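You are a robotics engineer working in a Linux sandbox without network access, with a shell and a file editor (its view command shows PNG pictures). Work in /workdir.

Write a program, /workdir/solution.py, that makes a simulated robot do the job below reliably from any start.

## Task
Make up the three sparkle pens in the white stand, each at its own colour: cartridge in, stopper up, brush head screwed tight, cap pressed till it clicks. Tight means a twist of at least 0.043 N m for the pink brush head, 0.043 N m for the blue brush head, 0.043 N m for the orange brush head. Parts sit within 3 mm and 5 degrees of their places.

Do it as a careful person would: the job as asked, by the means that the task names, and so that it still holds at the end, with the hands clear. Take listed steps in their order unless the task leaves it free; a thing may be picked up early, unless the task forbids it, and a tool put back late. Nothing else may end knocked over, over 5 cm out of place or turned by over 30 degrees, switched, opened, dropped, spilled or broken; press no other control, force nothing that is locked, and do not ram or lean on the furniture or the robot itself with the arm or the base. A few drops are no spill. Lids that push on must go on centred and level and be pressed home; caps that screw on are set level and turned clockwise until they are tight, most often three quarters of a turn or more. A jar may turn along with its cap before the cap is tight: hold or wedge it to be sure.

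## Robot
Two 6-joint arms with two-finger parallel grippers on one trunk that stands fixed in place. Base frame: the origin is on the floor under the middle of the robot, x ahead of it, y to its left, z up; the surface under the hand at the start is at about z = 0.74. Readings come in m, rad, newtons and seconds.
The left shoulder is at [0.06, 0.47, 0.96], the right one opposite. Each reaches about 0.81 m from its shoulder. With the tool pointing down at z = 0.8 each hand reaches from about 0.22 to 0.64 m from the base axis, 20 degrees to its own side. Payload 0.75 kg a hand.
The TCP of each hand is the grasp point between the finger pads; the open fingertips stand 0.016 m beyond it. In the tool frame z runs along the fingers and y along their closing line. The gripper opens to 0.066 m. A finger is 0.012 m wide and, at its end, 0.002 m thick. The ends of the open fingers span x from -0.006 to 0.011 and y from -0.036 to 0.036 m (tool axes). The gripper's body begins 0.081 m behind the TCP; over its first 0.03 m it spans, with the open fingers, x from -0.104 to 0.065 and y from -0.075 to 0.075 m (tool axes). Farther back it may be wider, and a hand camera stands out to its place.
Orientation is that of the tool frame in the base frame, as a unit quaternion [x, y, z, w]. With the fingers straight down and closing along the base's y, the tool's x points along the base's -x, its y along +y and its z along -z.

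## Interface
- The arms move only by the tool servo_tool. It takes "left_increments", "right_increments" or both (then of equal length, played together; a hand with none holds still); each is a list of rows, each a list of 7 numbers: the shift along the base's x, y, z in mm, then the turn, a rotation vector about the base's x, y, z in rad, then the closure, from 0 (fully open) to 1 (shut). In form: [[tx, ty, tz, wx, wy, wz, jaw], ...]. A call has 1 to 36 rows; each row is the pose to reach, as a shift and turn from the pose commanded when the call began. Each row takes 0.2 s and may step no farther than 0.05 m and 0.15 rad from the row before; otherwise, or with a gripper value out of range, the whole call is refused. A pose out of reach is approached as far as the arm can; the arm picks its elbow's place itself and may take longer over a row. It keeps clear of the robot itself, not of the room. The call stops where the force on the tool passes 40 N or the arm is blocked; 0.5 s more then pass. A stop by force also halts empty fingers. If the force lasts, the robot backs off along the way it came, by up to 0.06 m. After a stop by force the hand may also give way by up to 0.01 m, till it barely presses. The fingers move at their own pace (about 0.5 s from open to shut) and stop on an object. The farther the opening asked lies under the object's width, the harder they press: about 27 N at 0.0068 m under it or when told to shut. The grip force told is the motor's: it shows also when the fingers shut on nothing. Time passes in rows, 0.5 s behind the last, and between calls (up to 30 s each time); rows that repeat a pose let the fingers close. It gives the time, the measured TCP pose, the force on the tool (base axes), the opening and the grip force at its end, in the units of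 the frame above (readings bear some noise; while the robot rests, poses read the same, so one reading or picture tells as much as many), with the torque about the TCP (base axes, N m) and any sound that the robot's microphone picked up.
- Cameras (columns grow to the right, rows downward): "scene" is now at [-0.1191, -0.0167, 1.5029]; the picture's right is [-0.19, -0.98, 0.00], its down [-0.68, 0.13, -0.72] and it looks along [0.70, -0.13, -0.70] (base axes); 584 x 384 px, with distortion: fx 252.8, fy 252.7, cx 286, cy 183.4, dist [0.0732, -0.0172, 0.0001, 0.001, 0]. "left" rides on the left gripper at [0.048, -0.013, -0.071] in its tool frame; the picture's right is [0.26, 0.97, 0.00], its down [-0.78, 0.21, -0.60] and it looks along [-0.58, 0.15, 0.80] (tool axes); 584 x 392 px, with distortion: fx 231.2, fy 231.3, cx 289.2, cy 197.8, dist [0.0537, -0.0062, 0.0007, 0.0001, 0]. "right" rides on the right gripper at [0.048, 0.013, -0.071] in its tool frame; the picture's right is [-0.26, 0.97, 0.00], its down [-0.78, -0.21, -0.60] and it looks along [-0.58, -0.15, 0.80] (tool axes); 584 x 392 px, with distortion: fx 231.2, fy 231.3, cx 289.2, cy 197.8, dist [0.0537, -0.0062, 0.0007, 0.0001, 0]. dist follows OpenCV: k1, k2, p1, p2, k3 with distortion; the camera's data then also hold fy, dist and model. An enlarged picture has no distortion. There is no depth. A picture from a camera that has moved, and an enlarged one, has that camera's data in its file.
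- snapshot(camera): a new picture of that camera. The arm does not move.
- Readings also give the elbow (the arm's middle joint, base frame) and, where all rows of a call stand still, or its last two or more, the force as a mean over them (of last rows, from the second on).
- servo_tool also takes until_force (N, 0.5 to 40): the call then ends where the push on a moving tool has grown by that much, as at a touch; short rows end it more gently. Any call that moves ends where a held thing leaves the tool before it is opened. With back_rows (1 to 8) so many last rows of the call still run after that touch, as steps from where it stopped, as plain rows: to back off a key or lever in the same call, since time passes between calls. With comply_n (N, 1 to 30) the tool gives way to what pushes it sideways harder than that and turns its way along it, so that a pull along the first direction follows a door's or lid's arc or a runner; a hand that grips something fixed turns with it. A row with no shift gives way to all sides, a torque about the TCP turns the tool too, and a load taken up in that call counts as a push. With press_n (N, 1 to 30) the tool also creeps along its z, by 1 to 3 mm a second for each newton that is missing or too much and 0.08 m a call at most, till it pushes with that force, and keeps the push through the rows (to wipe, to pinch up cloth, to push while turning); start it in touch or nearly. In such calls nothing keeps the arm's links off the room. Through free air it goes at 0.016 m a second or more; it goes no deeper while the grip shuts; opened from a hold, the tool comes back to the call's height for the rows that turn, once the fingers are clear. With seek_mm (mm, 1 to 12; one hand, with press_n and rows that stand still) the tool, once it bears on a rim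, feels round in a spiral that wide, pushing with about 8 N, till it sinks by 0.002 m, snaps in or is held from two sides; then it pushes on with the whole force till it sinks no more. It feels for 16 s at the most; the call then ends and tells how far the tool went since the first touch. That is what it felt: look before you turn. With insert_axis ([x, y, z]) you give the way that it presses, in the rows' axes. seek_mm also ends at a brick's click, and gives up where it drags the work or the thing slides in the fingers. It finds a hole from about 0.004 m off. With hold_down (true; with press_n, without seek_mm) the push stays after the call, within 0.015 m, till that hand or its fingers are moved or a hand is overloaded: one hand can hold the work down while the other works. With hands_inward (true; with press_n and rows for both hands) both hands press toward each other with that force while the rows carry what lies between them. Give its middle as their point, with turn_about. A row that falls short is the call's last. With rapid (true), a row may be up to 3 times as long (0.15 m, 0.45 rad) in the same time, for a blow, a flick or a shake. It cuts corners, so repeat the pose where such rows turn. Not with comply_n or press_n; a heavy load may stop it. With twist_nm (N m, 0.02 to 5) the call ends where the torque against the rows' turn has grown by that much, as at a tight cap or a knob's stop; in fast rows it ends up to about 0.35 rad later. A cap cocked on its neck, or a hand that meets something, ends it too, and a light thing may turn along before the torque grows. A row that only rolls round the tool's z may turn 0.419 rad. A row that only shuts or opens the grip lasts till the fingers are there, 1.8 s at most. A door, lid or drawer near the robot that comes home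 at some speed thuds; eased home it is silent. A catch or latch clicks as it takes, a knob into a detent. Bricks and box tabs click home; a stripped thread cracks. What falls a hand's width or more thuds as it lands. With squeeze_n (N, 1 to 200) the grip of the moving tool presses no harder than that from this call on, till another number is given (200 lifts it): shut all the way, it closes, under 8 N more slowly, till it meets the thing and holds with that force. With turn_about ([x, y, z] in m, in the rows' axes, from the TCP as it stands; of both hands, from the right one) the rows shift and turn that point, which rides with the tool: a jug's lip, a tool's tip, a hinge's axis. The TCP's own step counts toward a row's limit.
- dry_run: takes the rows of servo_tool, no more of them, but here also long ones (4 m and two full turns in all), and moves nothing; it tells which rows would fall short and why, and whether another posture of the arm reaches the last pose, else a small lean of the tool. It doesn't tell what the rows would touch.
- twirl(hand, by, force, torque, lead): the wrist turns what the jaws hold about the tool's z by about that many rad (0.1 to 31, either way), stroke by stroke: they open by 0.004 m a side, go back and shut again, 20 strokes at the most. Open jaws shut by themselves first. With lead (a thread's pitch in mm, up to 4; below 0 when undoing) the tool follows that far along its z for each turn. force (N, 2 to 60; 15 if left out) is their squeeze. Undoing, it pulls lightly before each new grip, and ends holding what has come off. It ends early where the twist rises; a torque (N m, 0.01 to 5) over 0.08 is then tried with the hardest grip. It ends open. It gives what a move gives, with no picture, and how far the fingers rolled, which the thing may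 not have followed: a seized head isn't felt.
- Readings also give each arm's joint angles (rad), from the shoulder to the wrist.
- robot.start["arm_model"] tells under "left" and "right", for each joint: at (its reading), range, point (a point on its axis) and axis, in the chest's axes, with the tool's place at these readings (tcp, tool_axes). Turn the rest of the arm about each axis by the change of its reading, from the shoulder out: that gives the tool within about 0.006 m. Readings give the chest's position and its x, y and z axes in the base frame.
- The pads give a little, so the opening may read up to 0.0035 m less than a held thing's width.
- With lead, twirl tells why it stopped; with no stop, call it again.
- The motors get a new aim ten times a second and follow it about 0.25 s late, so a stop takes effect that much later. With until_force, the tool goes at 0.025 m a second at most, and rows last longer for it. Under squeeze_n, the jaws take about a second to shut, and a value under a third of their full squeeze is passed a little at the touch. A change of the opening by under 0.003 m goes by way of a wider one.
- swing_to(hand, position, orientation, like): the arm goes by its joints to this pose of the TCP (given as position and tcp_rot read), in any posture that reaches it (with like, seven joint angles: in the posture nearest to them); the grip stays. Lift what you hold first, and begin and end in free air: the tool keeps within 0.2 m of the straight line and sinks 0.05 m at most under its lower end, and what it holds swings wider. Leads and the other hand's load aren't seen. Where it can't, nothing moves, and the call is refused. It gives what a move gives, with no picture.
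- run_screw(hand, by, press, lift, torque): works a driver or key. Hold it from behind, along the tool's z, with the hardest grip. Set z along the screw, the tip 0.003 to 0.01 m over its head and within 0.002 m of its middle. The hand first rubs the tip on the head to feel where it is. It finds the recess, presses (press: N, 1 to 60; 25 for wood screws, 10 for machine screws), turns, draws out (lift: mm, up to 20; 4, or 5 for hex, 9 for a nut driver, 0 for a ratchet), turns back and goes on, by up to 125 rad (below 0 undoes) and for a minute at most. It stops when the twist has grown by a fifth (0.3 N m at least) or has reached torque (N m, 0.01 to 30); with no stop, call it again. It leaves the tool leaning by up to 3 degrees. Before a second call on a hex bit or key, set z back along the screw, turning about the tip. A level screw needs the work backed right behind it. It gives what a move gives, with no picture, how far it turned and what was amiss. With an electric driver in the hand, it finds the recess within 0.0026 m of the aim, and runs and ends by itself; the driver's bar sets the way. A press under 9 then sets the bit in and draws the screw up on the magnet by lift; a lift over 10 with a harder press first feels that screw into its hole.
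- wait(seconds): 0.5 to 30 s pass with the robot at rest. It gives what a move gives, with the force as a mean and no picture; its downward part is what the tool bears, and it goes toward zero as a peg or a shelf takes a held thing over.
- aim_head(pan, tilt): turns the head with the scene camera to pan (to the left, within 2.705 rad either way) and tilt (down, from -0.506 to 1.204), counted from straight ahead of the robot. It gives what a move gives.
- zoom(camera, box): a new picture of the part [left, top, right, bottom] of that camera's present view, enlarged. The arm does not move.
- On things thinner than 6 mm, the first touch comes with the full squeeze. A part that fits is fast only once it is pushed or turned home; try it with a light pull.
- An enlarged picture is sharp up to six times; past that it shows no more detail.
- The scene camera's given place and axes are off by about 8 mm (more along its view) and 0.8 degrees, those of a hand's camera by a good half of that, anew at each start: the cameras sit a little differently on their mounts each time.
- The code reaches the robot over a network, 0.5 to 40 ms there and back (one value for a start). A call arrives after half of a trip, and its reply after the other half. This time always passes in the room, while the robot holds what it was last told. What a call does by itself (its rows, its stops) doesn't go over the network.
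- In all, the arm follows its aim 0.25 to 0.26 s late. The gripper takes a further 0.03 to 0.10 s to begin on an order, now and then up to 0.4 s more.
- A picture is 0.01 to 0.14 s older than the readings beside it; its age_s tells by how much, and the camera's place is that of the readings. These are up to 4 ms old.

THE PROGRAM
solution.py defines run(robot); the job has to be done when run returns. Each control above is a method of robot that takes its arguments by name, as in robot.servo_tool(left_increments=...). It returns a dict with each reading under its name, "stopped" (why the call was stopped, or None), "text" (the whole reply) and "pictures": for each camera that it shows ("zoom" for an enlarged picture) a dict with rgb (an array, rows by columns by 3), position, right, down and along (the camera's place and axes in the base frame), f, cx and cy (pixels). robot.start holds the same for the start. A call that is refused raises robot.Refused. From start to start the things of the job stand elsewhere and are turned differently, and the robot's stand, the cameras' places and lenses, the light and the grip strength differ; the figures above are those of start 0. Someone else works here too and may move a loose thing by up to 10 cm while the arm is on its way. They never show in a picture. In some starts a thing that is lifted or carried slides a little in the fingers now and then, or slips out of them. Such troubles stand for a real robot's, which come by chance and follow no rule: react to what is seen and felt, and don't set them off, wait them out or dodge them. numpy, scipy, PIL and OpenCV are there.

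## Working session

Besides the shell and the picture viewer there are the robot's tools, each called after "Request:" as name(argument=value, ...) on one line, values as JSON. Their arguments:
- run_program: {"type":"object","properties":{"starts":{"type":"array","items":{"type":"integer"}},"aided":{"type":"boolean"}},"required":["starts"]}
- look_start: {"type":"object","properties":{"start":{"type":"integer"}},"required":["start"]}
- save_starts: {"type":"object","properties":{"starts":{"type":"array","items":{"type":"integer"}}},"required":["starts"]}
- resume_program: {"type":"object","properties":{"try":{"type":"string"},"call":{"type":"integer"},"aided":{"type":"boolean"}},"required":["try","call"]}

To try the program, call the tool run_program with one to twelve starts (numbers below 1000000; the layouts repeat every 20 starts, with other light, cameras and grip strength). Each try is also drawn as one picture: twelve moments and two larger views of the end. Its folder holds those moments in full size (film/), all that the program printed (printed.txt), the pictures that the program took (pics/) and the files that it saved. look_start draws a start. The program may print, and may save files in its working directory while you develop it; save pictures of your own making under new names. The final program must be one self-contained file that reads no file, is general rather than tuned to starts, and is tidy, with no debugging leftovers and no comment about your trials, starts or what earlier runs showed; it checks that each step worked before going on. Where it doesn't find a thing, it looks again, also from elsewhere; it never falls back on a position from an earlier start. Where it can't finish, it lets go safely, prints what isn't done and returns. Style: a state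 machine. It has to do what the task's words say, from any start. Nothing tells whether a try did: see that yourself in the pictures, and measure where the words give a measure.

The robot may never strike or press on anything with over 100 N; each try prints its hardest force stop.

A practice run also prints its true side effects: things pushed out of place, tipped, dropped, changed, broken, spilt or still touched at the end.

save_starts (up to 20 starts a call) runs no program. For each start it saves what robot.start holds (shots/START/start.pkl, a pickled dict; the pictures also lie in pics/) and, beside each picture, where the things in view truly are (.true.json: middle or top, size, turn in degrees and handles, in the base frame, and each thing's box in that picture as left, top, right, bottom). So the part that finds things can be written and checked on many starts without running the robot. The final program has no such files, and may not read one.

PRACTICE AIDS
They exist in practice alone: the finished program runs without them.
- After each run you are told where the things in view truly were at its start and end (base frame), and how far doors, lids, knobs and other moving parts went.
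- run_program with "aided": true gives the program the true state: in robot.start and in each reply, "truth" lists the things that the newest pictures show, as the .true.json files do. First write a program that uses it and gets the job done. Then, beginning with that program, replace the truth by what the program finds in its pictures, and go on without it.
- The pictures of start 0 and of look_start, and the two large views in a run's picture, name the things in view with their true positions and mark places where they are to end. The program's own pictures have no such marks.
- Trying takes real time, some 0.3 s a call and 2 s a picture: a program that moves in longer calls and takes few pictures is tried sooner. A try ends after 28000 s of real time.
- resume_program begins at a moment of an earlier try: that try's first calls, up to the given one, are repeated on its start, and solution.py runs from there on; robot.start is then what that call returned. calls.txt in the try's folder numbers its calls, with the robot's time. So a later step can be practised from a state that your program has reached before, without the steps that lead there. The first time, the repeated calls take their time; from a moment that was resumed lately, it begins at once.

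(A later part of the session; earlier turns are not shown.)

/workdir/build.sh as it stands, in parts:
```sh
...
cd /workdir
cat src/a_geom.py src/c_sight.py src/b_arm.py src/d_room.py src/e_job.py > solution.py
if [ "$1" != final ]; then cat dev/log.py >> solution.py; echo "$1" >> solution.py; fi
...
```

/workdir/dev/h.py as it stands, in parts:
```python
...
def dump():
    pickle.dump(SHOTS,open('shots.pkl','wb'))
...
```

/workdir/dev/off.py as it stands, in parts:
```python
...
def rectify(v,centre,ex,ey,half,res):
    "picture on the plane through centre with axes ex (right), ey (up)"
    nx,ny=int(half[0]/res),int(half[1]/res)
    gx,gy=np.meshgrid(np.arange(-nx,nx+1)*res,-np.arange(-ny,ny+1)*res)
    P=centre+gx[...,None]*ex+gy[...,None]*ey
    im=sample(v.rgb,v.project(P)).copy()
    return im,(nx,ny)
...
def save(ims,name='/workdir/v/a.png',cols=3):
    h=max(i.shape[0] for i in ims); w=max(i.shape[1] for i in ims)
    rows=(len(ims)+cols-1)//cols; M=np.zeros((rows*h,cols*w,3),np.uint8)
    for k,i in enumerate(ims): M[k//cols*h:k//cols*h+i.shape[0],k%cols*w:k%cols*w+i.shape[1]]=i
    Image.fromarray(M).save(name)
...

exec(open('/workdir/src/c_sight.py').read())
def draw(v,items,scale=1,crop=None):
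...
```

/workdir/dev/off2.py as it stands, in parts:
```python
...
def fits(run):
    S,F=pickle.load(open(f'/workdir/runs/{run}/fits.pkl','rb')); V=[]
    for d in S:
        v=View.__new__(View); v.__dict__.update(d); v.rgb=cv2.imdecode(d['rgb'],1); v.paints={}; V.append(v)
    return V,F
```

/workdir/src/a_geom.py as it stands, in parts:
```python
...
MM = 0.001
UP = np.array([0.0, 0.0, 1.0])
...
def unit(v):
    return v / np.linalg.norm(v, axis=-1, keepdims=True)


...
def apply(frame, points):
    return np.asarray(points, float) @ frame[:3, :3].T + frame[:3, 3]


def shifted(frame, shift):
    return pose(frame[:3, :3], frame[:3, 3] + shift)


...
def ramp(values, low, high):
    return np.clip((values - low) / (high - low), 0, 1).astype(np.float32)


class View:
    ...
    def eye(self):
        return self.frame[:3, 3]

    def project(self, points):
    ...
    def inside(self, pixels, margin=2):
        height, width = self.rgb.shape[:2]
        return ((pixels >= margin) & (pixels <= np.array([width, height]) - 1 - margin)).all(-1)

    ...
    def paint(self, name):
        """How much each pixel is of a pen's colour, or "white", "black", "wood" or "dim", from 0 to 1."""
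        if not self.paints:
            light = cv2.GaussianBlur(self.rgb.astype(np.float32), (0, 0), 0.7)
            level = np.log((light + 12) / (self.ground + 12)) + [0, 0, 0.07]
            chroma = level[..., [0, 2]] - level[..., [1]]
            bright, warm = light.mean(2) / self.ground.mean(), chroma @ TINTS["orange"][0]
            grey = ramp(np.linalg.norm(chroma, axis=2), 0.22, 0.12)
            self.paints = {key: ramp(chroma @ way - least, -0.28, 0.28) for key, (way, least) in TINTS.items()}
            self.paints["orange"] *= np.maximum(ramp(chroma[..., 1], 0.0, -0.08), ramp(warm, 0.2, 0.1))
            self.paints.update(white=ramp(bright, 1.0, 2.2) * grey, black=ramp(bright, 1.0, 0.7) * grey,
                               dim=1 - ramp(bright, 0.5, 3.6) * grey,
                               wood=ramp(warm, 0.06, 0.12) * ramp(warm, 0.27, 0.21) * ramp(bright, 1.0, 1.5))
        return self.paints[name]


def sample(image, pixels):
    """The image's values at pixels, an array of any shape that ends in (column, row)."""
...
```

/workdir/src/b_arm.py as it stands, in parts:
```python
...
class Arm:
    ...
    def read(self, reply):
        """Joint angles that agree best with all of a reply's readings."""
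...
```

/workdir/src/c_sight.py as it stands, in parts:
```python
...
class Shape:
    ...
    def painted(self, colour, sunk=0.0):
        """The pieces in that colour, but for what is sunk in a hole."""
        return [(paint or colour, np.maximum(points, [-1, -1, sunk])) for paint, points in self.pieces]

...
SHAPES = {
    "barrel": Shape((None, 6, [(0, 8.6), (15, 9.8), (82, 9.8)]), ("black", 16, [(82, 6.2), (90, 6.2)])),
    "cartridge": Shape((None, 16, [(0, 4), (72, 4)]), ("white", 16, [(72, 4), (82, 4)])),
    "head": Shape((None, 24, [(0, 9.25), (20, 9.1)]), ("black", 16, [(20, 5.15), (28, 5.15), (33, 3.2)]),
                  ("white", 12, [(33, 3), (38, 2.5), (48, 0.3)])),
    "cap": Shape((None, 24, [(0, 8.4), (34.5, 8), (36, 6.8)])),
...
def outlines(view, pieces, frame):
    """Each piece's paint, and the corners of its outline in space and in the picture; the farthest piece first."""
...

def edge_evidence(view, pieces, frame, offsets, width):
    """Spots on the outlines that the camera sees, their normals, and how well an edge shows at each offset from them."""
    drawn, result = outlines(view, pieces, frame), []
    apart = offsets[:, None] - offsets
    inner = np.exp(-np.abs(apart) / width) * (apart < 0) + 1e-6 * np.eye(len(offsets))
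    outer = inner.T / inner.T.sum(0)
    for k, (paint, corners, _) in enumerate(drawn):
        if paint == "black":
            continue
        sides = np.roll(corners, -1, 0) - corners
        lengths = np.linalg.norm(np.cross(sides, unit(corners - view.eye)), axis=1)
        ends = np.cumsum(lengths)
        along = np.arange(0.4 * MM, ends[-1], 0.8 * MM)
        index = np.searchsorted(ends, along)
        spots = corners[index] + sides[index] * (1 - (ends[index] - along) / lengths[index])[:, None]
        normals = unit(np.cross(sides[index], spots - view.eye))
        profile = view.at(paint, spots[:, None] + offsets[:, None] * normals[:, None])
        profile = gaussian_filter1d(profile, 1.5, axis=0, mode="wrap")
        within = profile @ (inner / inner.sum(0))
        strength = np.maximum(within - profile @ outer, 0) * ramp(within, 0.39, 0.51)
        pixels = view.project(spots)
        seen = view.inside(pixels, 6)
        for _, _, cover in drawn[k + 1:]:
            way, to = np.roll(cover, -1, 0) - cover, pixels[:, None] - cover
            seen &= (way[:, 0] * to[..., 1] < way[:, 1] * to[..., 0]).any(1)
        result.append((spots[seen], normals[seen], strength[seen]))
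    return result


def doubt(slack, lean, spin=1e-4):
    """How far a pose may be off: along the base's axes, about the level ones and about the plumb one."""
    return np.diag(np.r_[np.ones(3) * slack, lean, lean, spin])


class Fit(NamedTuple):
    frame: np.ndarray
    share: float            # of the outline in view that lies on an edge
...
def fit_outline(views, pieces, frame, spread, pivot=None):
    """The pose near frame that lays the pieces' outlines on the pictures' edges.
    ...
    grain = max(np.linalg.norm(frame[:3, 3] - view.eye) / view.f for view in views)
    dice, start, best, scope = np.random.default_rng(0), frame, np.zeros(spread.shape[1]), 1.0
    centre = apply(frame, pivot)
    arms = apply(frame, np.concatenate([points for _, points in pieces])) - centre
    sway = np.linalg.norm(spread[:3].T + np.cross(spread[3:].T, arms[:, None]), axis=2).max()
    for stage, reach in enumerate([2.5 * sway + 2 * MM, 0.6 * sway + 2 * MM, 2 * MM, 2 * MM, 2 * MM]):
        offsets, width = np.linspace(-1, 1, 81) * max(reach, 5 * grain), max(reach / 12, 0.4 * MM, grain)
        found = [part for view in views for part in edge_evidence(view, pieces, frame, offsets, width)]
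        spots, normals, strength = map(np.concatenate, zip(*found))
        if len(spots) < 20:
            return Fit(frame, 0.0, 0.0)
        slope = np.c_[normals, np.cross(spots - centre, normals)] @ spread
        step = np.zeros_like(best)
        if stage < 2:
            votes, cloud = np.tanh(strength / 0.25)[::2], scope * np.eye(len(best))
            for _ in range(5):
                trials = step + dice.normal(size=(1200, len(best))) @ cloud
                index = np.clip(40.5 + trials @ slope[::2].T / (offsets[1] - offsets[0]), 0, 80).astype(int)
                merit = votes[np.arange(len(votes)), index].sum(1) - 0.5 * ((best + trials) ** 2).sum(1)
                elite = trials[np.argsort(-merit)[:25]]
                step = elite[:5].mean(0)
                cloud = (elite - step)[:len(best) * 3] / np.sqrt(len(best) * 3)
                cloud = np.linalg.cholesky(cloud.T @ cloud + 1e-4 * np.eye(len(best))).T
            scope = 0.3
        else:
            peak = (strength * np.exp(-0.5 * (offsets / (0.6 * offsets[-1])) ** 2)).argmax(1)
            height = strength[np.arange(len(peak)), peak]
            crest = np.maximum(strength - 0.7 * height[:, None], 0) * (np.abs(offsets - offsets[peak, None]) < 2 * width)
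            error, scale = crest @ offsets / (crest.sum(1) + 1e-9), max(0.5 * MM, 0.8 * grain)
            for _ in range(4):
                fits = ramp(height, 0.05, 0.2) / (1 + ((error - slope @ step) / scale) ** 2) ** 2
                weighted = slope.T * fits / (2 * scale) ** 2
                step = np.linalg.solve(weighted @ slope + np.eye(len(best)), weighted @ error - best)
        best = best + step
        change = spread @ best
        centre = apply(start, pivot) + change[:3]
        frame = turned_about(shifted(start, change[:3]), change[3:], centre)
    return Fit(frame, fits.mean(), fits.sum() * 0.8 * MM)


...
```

View /workdir/v/a.png

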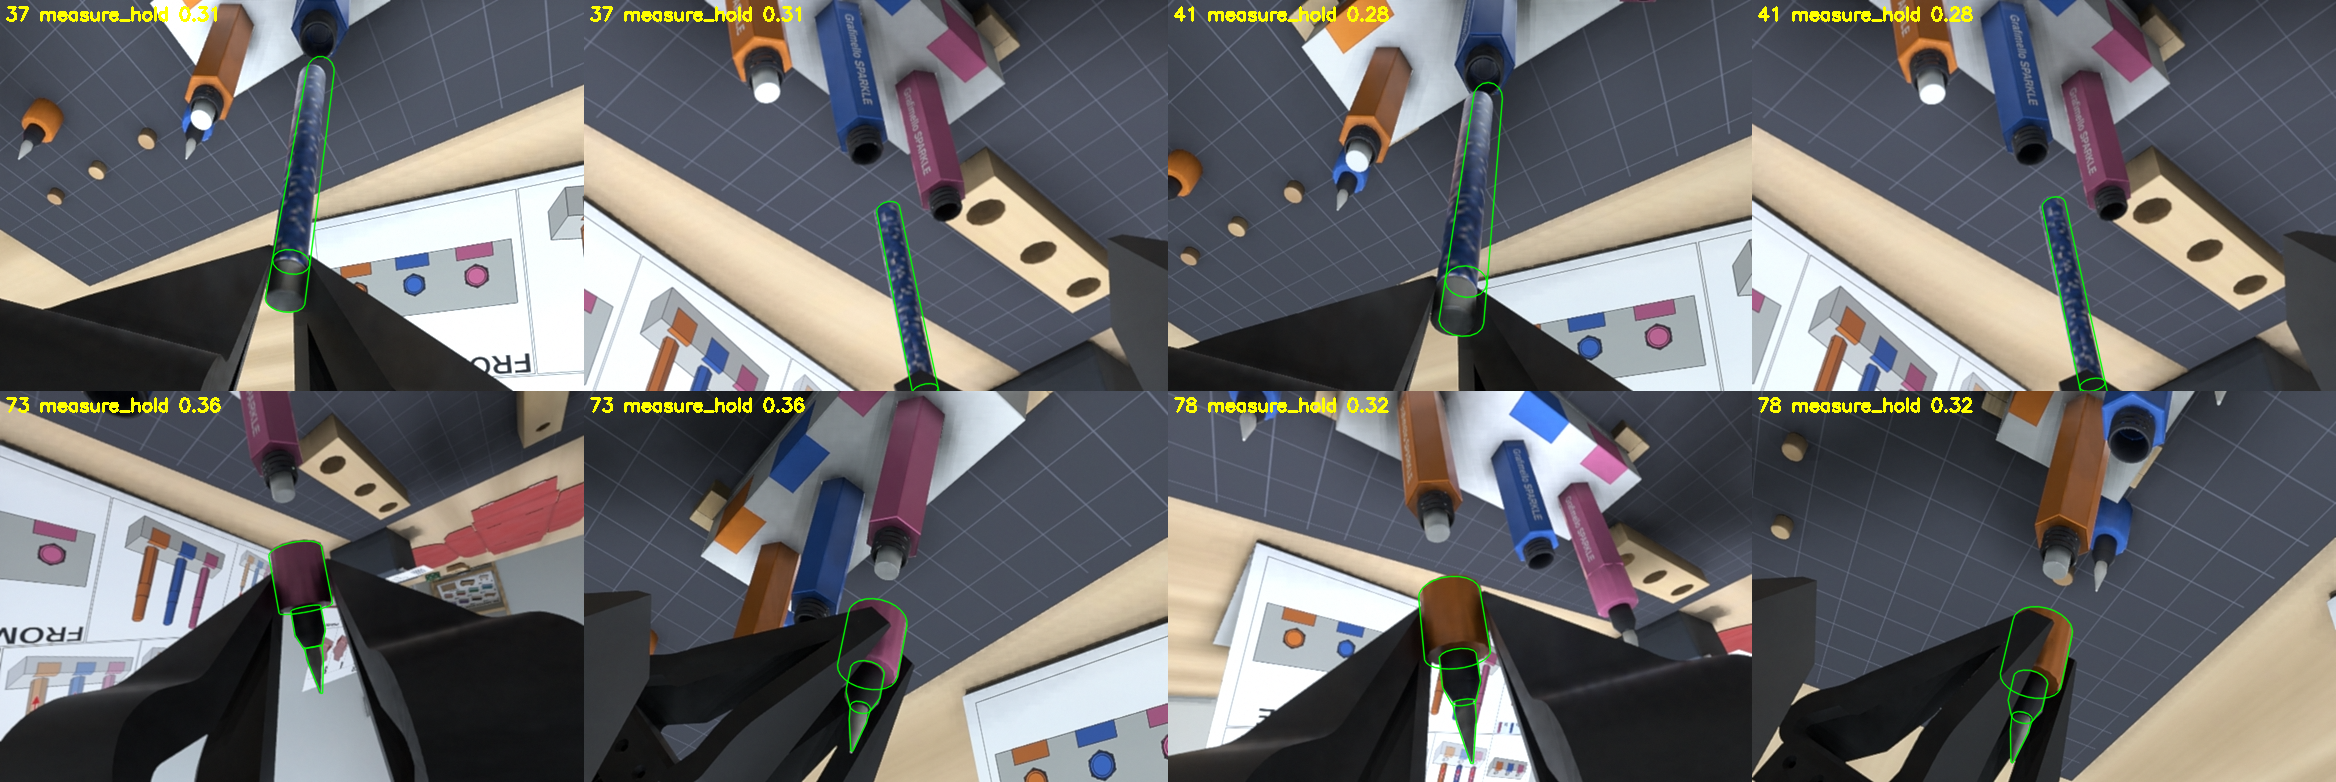

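```bash
cd /workdir && cat > dev/t2.py <<'EOF'
exec(open('/workdir/dev/off2.py').read())
ims=[]
for run,ks in (('025_start0',[33,37,41,48,35]),('025_start1',[27,31,35,61])):
    V,F=fits(run)
    for k in ks:
        f=F[k]
        for n in f['views']:
            v=V[n]; fr=f['fit'][0]; c=apply(fr,41*MM*UP); ex=unit(np.cross(c-v.eye,fr[:3,2]))
            im,_=rectify(v,c,ex,fr[:3,2],(9*MM,50*MM),0.125*MM)
            for x in (72-32,72+32): im[::6,x]=(0,255,0)
            ims.append(im)
save(ims,cols=len(ims))
EOF
python3 dev/t2.py
```

```text
(no output)
```

View /workdir/v/a.png

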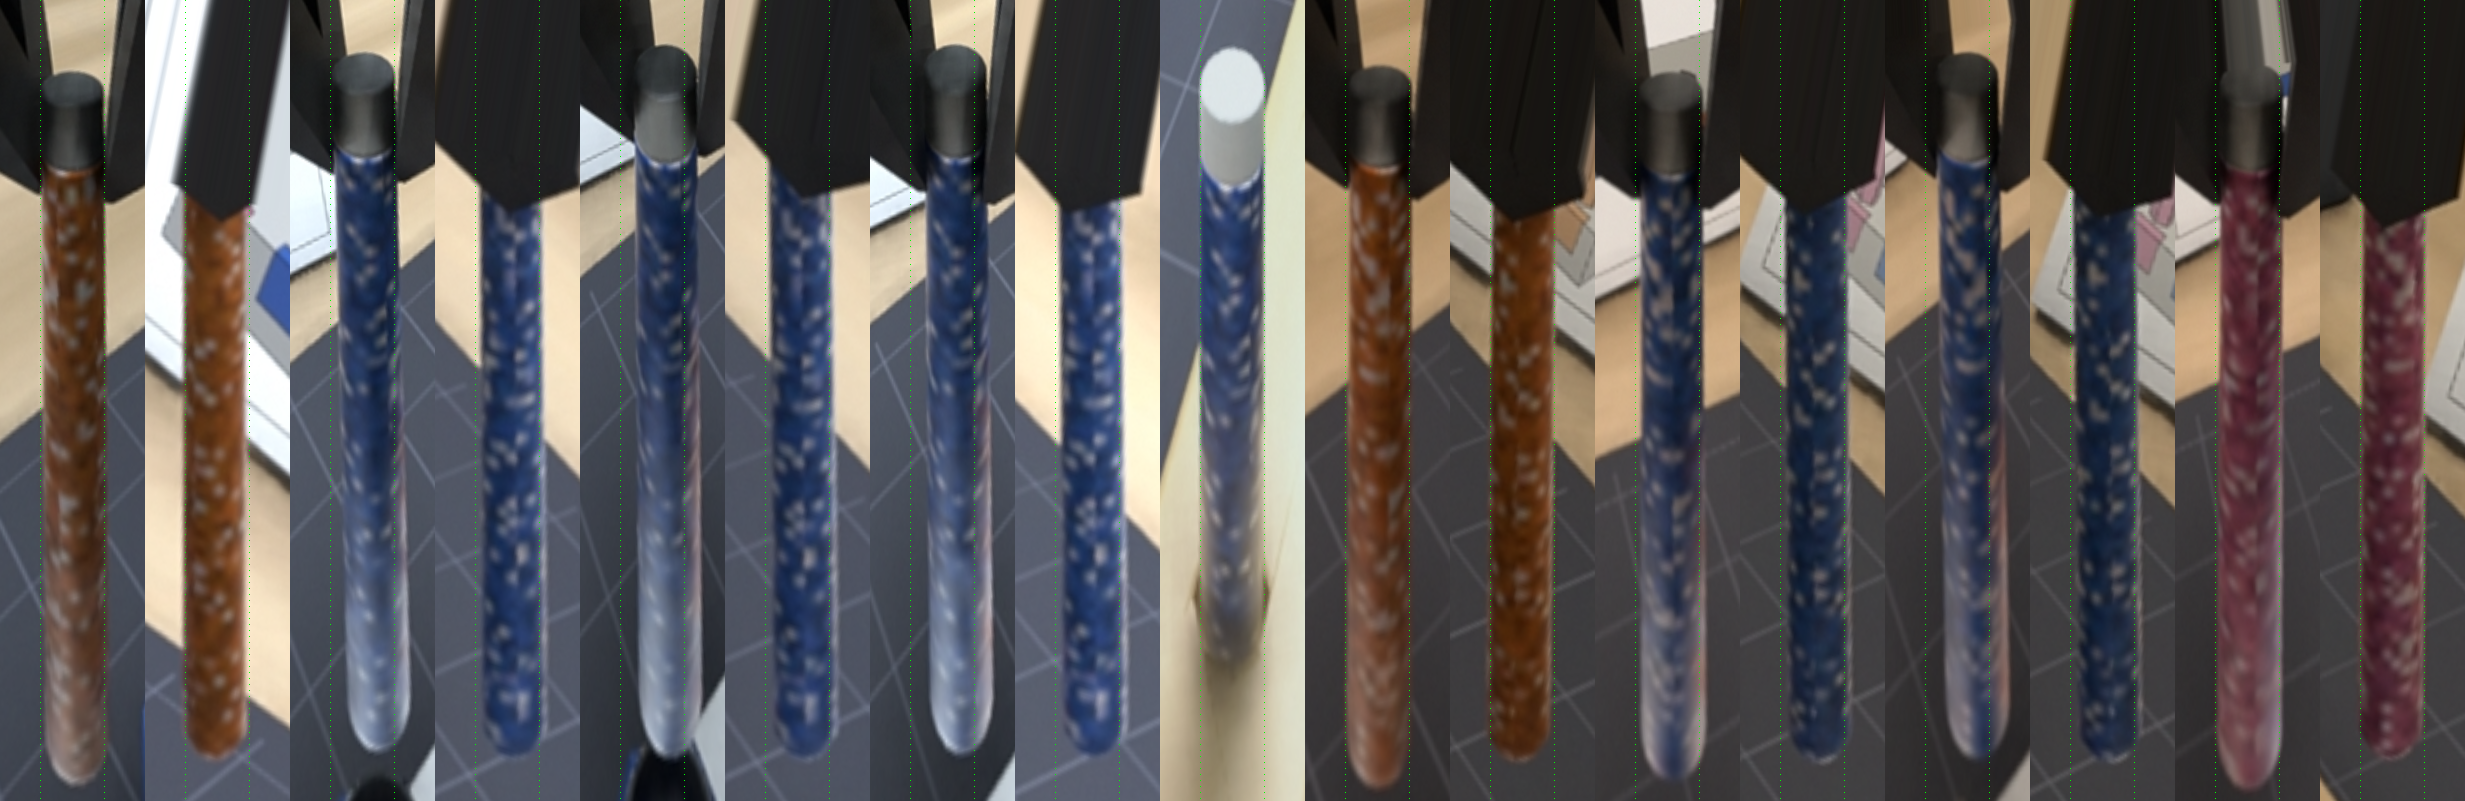

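```bash
cd /workdir && cp src/c_sight.py dev/c_sight_v1.py && python3 - <<'EOF'
s=open('src/a_geom.py').read()
s=s.replace('''        """How much each pixel is of a pen's colour, or "white", "black", "wood" or "dim", from 0 to 1."""''','''        """How much each pixel is of a pen's colour, "white", "black", "wood" or "dim"; for "light", its log colour."""''')
s=s.replace('''                               dim=1 - ramp(bright, 0.5, 3.6) * grey,''','''                               dim=1 - ramp(bright, 0.5, 3.6) * grey, light=level.astype(np.float32),''')
open('src/a_geom.py','w').write(s)
s=open('src/c_sight.py').read()
a=s.index('def edge_evidence'); b=s.index('def doubt')
s=s[:a]+'''def edge_evidence(view, pieces, frame, offsets, width):
    """Spots on the outlines that the camera sees, with their normals, how well an edge shows at each offset from
    them, and whether the right paint lies within. The parts are glossy, so any step in colour counts a little."""
    drawn, result = outlines(view, pieces, frame), []
    apart = offsets[:, None] - offsets
    inner = np.exp(-np.abs(apart) / width) * (apart < 0) + 1e-6 * np.eye(len(offsets))
    inner, outer = inner / inner.sum(0), inner.T / inner.T.sum(0)
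    for k, (paint, corners, _) in enumerate(drawn):
        if paint == "black":
            continue
        sides = np.roll(corners, -1, 0) - corners
        lengths = np.linalg.norm(np.cross(sides, unit(corners - view.eye)), axis=1)
        ends = np.cumsum(lengths)
        along = np.arange(0.4 * MM, ends[-1], 0.8 * MM)
        index = np.searchsorted(ends, along)
        spots = corners[index] + sides[index] * (1 - (ends[index] - along) / lengths[index])[:, None]
        normals = unit(np.cross(sides[index], spots - view.eye))
        across = view.project(spots[:, None] + offsets[:, None] * normals[:, None])
        profile = gaussian_filter1d(sample(view.paint(paint), across), 1.5, axis=0, mode="wrap")
        light = gaussian_filter1d(sample(view.paint("light"), across), 2.5, axis=0, mode="wrap")
        within = profile @ inner
        strength = np.maximum(within - profile @ outer, 0) * ramp(within, 0.39, 0.51)
        step = np.linalg.norm(light.transpose(0, 2, 1) @ (inner - outer), axis=1)
        strength += 0.25 * np.tanh(step / 0.6)
        pixels, deep = view.project(spots), view.project(spots - 2 * MM * normals)
        seen = view.inside(pixels, 6)
        if offsets[-1] < 4 * MM and paint != "dim":
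            seen &= sample(view.paint("black"), deep) < 0.7
        for _, _, cover in drawn[k + 1:]:
            way, to = np.roll(cover, -1, 0) - cover, pixels[:, None] - cover
            seen &= (way[:, 0] * to[..., 1] < way[:, 1] * to[..., 0]).any(1)
        result.append((spots[seen], normals[seen], strength[seen], sample(view.paint(paint), deep)[seen] > 0.5))
    return result


'''+s[b:]
s=s.replace("spots, normals, strength = map(np.concatenate, zip(*found))","spots, normals, strength, painted = map(np.concatenate, zip(*found))")
s=s.replace("    return Fit(frame, fits.mean(), fits.sum() * 0.8 * MM)","    fits *= ramp(painted.mean(), 0.15, 0.45)\n    return Fit(frame, fits.mean(), fits.sum() * 0.8 * MM)")
open('src/c_sight.py','w').write(s)
EOF
cat > dev/t3.py <<'EOF'
exec(open('/workdir/dev/off2.py').read())
import collections
R=collections.defaultdict(list); rng=np.random.default_rng(1); out={}
for run in sys.argv[1:]:
    V,F=fits(run); last=None
    for k,f in enumerate(F):
        if f['who']=='refine' and last==(f['views'],f['who']): continue
        last=(f['views'],f['who'])
        vs=[V[n] for n in f['views']]
        r=fit_outline(vs,f['pieces'],f['frame'],f['spread'],f['pivot'])
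        d=unit(np.cross(f['frame'][:3,3]-vs[0].eye,UP))*0.028
        w=fit_outline(vs,f['pieces'],shifted(f['frame'],d),f['spread'],f['pivot'])
        f['fit2']=r
        R[f['who'],f['part'][1],f['part'][0] if f['part'][1]=='cartridge' else ''].append((f['fit'][1],r.share,w.share,np.linalg.norm(r.frame[:2,3]-f['fit'][0][:2,3])/MM,abs(r.frame[2,3]-f['fit'][0][2,3])/MM))
        out[run,k]=r.frame
        for v in vs: v.paints={}
pickle.dump(out,open('/tmp/refit.pkl','wb'))
for key,x in sorted(R.items()):
    x=np.array(x); print(key,len(x),'old %.2f-%.2f new %.2f-%.2f wrong<%.2f dxy<%.1f dz<%.1f'%(x[:,0].min(),x[:,0].max(),x[:,1].min(),x[:,1].max(),x[:,2].max(),x[:,3].max(),x[:,4].max()))
EOF
time python3 dev/t3.py 025_start0 025_start1; sed -i "s/fr=f\['fit'\]\[0\]/fr=fit_outline([V[m] for m in f['views']],f['pieces'],f['frame'],f['spread'],f['pivot']).frame/" dev/t2.py; python3 dev/t2.py
```

```text
('inspect', 'barrel', '') 6 old 0.74-0.88 new 0.76-0.89 wrong<0.19 dxy<0.1 dz<0.1
('inspect', 'cap', '') 4 old 0.57-0.65 new 0.60-0.75 wrong<0.31 dxy<0.2 dz<0.1
('inspect', 'cartridge', 'orange') 2 old 0.51-0.55 new 0.74-0.82 wrong<0.00 dxy<0.2 dz<0.2
('inspect', 'cartridge', 'pink') 2 old 0.57-0.58 new 0.78-0.79 wrong<0.00 dxy<0.2 dz<0.3
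('inspect', 'head', '') 8 old 0.46-0.59 new 0.56-0.74 wrong<0.09 dxy<0.2 dz<0.2
('measure_hold', 'barrel', '') 13 old 0.57-0.70 new 0.62-0.81 wrong<0.33 dxy<0.3 dz<0.1
('measure_hold', 'cap', '') 5 old 0.50-0.54 new 0.60-0.71 wrong<0.07 dxy<0.1 dz<0.1
('measure_hold', 'cartridge', 'blue') 24 old 0.22-0.32 new 0.37-0.52 wrong<0.21 dxy<2.8 dz<2.5
('measure_hold', 'cartridge', 'orange') 2 old 0.41-0.43 new 0.52-0.55 wrong<0.14 dxy<0.1 dz<0.1
('measure_hold', 'cartridge', 'pink') 3 old 0.40-0.46 new 0.54-0.65 wrong<0.17 dxy<0.5 dz<0.2
('measure_hold', 'head', '') 9 old 0.32-0.51 new 0.56-0.67 wrong<0.10 dxy<0.2 dz<0.1
('measure_place', 'barrel', '') 13 old 0.45-0.80 new 0.69-0.82 wrong<0.26 dxy<0.1 dz<0.0
('measure_place', 'cap', '') 5 old 0.37-0.53 new 0.47-0.59 wrong<0.08 dxy<0.4 dz<0.1
('measure_place', 'cartridge', 'blue') 12 old 0.67-0.78 new 0.73-0.84 wrong<0.36 dxy<0.1 dz<0.0
('measure_place', 'cartridge', 'orange') 2 old 0.62-0.81 new 0.62-0.82 wrong<0.37 dxy<0.0 dz<0.0
('measure_place', 'cartridge', 'pink') 3 old 0.72-0.79 new 0.75-0.82 wrong<0.33 dxy<0.1 dz<0.0
('measure_place', 'head', '') 7 old 0.57-0.84 new 0.66-0.85 wrong<0.02 dxy<0.2 dz<0.0
('refine', 'barrel', '') 12 old 0.59-0.75 new 0.56-0.76 wrong<0.00 dxy<0.9 dz<0.2
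('refine', 'cap', '') 4 old 0.77-0.87 new 0.83-0.90 wrong<0.00 dxy<0.0 dz<0.0
('refine', 'cartridge', 'blue') 16 old 0.35-0.72 new 0.47-0.76 wrong<0.05 dxy<0.6 dz<0.0
('refine', 'cartridge', 'orange') 2 old 0.58-0.64 new 0.64-0.67 wrong<0.00 dxy<0.2 dz<0.0
('refine', 'cartridge', 'pink') 2 old 0.38-0.51 new 0.45-0.53 wrong<0.00 dxy<0.1 dz<0.0
('refine', 'head', '') 11 old 0.05-0.91 new 0.04-0.91 wrong<0.04 dxy<7.9 dz<0.2
real	0m28.022s
user	0m52.806s
sys	0m0.690s
```

View /workdir/v/a.png

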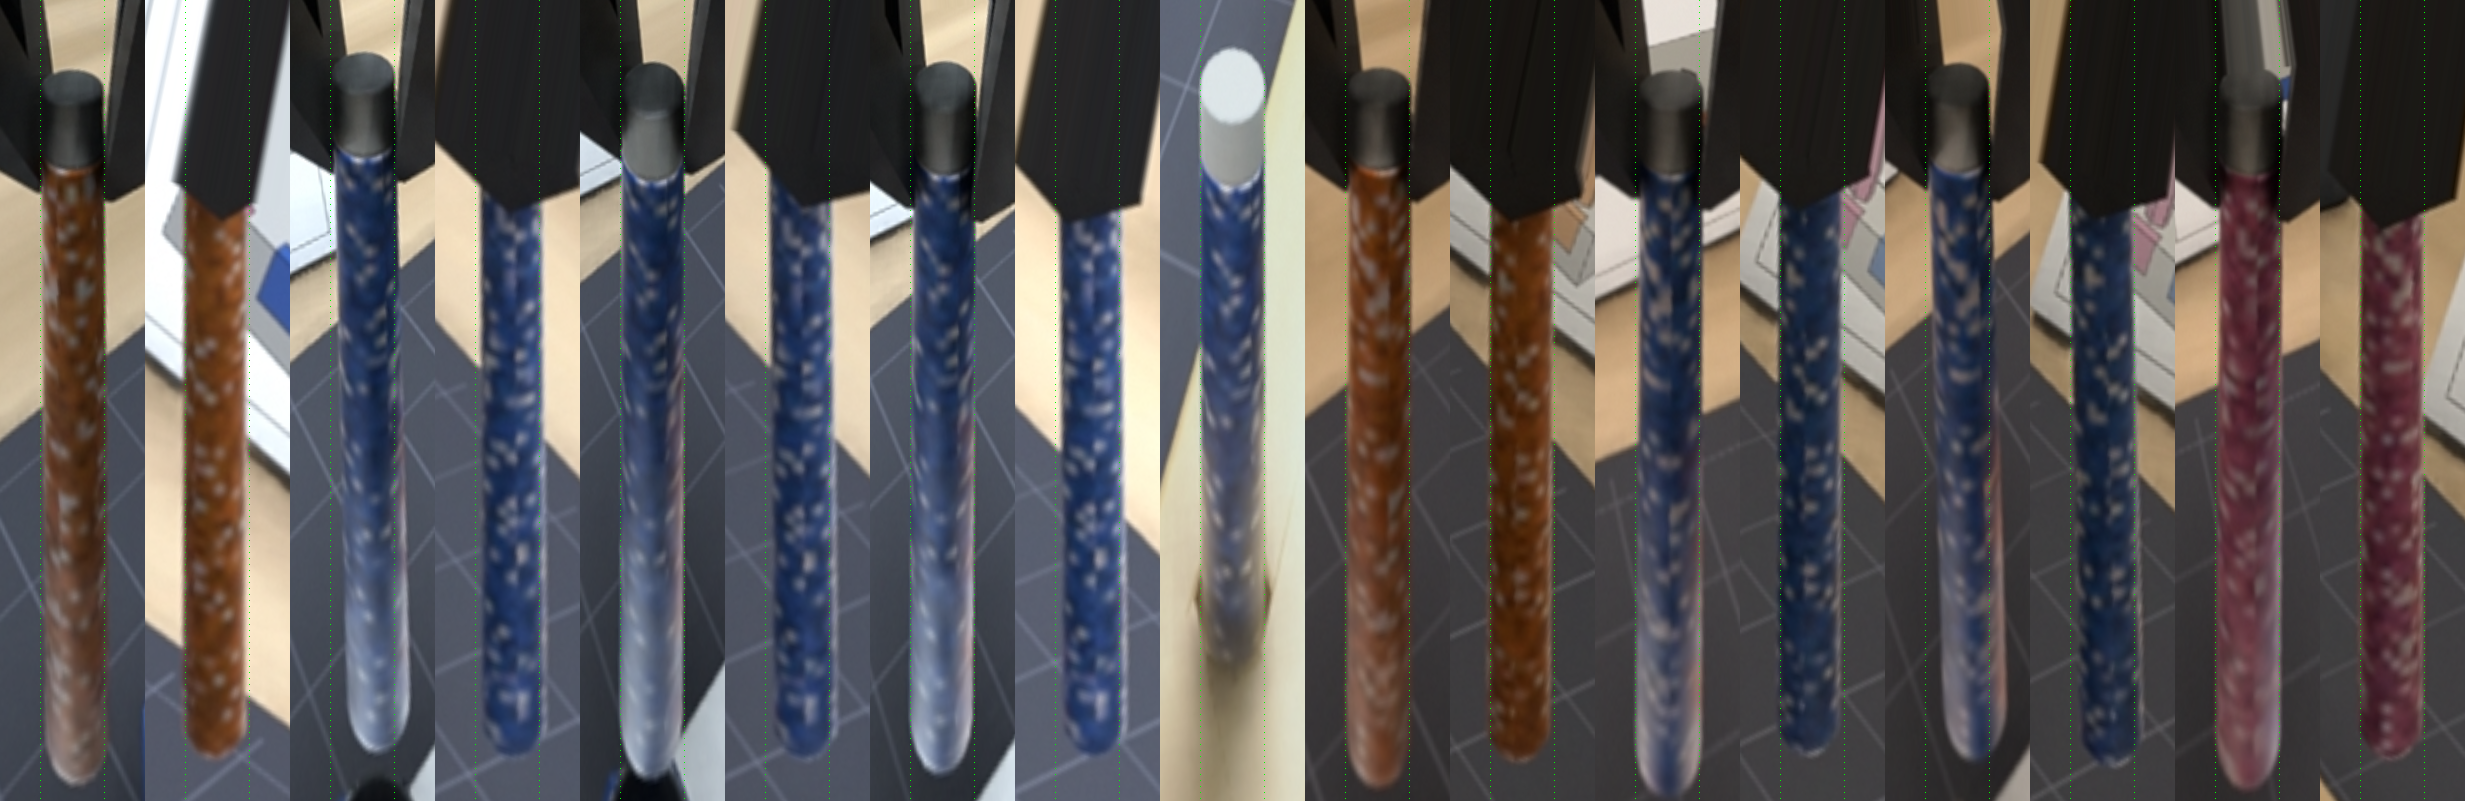

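```bash
cd /workdir && sed -i 's/"cartridge": Shape((None, 16, \[(0, 4), (72, 4)\]), ("white", 16, \[(72, 4), (82, 4)\])),/"cartridge": Shape((None, 16, [(0, 3.8), (72, 3.8)]), ("white", 16, [(72, 3.8), (82, 3.8)])),/' src/c_sight.py && python3 - <<'EOF'
s=open('/workdir/src/c_sight.py').read()
s=s.replace('''        strength += 0.25 * np.tanh(step / 0.6)
''','''        strength = np.tanh(4 * strength) / 6 + np.tanh(3 * step) / 6
        strength = np.maximum(strength - 0.5 * strength @ beyond, 0)
''')
s=s.replace('''    for k, (paint, corners, _) in enumerate(drawn):
        if paint == "black":''','''    beyond = np.exp(-((apart - 4 * width) / (1.5 * width)) ** 2) * (offsets[1] - offsets[0]) / (2.7 * width)
    for k, (paint, corners, _) in enumerate(drawn):
        if paint == "black":''')
s=s.replace("votes, cloud = np.tanh(strength / 0.25)[::2],","votes, cloud = 4 * strength[::2],")
s=s.replace("(offsets / (0.6 * offsets[-1])) ** 2)).argmax(1)","(offsets * stage / offsets[-1]) ** 2)).argmax(1)")
s=s.replace("ramp(height, 0.05, 0.2)","ramp(height, 0.04, 0.14)")
open('/workdir/src/c_sight.py','w').write(s)
EOF
cat > dev/t4.py <<'EOF'
exec(open('/workdir/dev/off2.py').read())
ims=[]
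for run,ks in (('025_start0',[37,41,48,35]),('025_start1',[31,35,42,46,50,57])):
    V,F=fits(run)
    for k in ks:
        f=F[k]; P=SHAPES['cartridge'].painted('blue',20*MM*(k==35 and '0' in run[-1]))
        r=fit_outline([V[m] for m in f['views']],P,f['frame'],f['spread'],f['pivot']); fr=r.frame; print(k,round(r.share,2),end='; ')
        for n in f['views']:
            v=V[n]; c=apply(fr,41*MM*UP); ex=unit(np.cross(c-v.eye,fr[:3,2]))
            im,_=rectify(v,c,ex,fr[:3,2],(7*MM,50*MM),0.14*MM)
            for x in (50-27,50+27): im[::6,x]=(0,255,0)
            ims.append(im)
save(ims,cols=len(ims))
EOF
python3 dev/t4.py;  sed -i "s/^        vs=\[V/        if f['part'][1]=='cartridge' and f['who']!='measure_place': f['pieces']=[(p,q*[.95,.95,1]) for p,q in f['pieces']]\n        vs=[V/" dev/t3.py; python3 dev/t3.py 025_start0 025_start1
```

```text
37 0.54; 41 0.57; 48 0.56; 35 0.64; 31 0.55; 35 0.56; 42 0.59; 46 0.57; 50 0.59; 57 0.61; ('inspect', 'barrel', '') 6 old 0.74-0.88 new 0.83-0.91 wrong<0.20 dxy<0.3 dz<0.2
('inspect', 'cap', '') 4 old 0.57-0.65 new 0.64-0.77 wrong<0.32 dxy<0.3 dz<0.1
('inspect', 'cartridge', 'orange') 2 old 0.51-0.55 new 0.72-0.86 wrong<0.00 dxy<0.1 dz<0.2
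('inspect', 'cartridge', 'pink') 2 old 0.57-0.58 new 0.82-0.90 wrong<0.00 dxy<0.1 dz<0.2
('inspect', 'head', '') 8 old 0.46-0.59 new 0.56-0.78 wrong<0.09 dxy<0.2 dz<0.1
('measure_hold', 'barrel', '') 13 old 0.57-0.70 new 0.71-0.80 wrong<0.35 dxy<0.3 dz<0.2
('measure_hold', 'cap', '') 5 old 0.50-0.54 new 0.64-0.74 wrong<0.07 dxy<0.2 dz<0.2
('measure_hold', 'cartridge', 'blue') 24 old 0.22-0.32 new 0.47-0.61 wrong<0.22 dxy<2.9 dz<2.1
('measure_hold', 'cartridge', 'orange') 2 old 0.41-0.43 new 0.73-0.77 wrong<0.11 dxy<0.6 dz<0.1
('measure_hold', 'cartridge', 'pink') 3 old 0.40-0.46 new 0.76-0.80 wrong<0.17 dxy<0.4 dz<0.4
('measure_hold', 'head', '') 9 old 0.32-0.51 new 0.59-0.68 wrong<0.06 dxy<0.3 dz<0.1
('measure_place', 'barrel', '') 13 old 0.45-0.80 new 0.73-0.87 wrong<0.29 dxy<0.1 dz<0.0
('measure_place', 'cap', '') 5 old 0.37-0.53 new 0.48-0.61 wrong<0.09 dxy<0.3 dz<0.1
('measure_place', 'cartridge', 'blue') 12 old 0.67-0.78 new 0.85-0.89 wrong<0.38 dxy<0.4 dz<0.0
('measure_place', 'cartridge', 'orange') 2 old 0.62-0.81 new 0.59-0.81 wrong<0.39 dxy<0.2 dz<0.0
('measure_place', 'cartridge', 'pink') 3 old 0.72-0.79 new 0.74-0.80 wrong<0.37 dxy<0.3 dz<0.0
('measure_place', 'head', '') 7 old 0.57-0.84 new 0.67-0.85 wrong<0.03 dxy<0.2 dz<0.0
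('refine', 'barrel', '') 12 old 0.59-0.75 new 0.59-0.77 wrong<0.00 dxy<1.2 dz<0.1
('refine', 'cap', '') 4 old 0.77-0.87 new 0.82-0.91 wrong<0.00 dxy<0.1 dz<0.0
('refine', 'cartridge', 'blue') 16 old 0.35-0.72 new 0.51-0.78 wrong<0.11 dxy<1.0 dz<0.1
('refine', 'cartridge', 'orange') 2 old 0.58-0.64 new 0.59-0.74 wrong<0.00 dxy<0.5 dz<0.0
('refine', 'cartridge', 'pink') 2 old 0.38-0.51 new 0.50-0.56 wrong<0.00 dxy<1.0 dz<0.0
('refine', 'head', '') 11 old 0.05-0.91 new 0.04-0.87 wrong<0.04 dxy<7.3 dz<0.3
```

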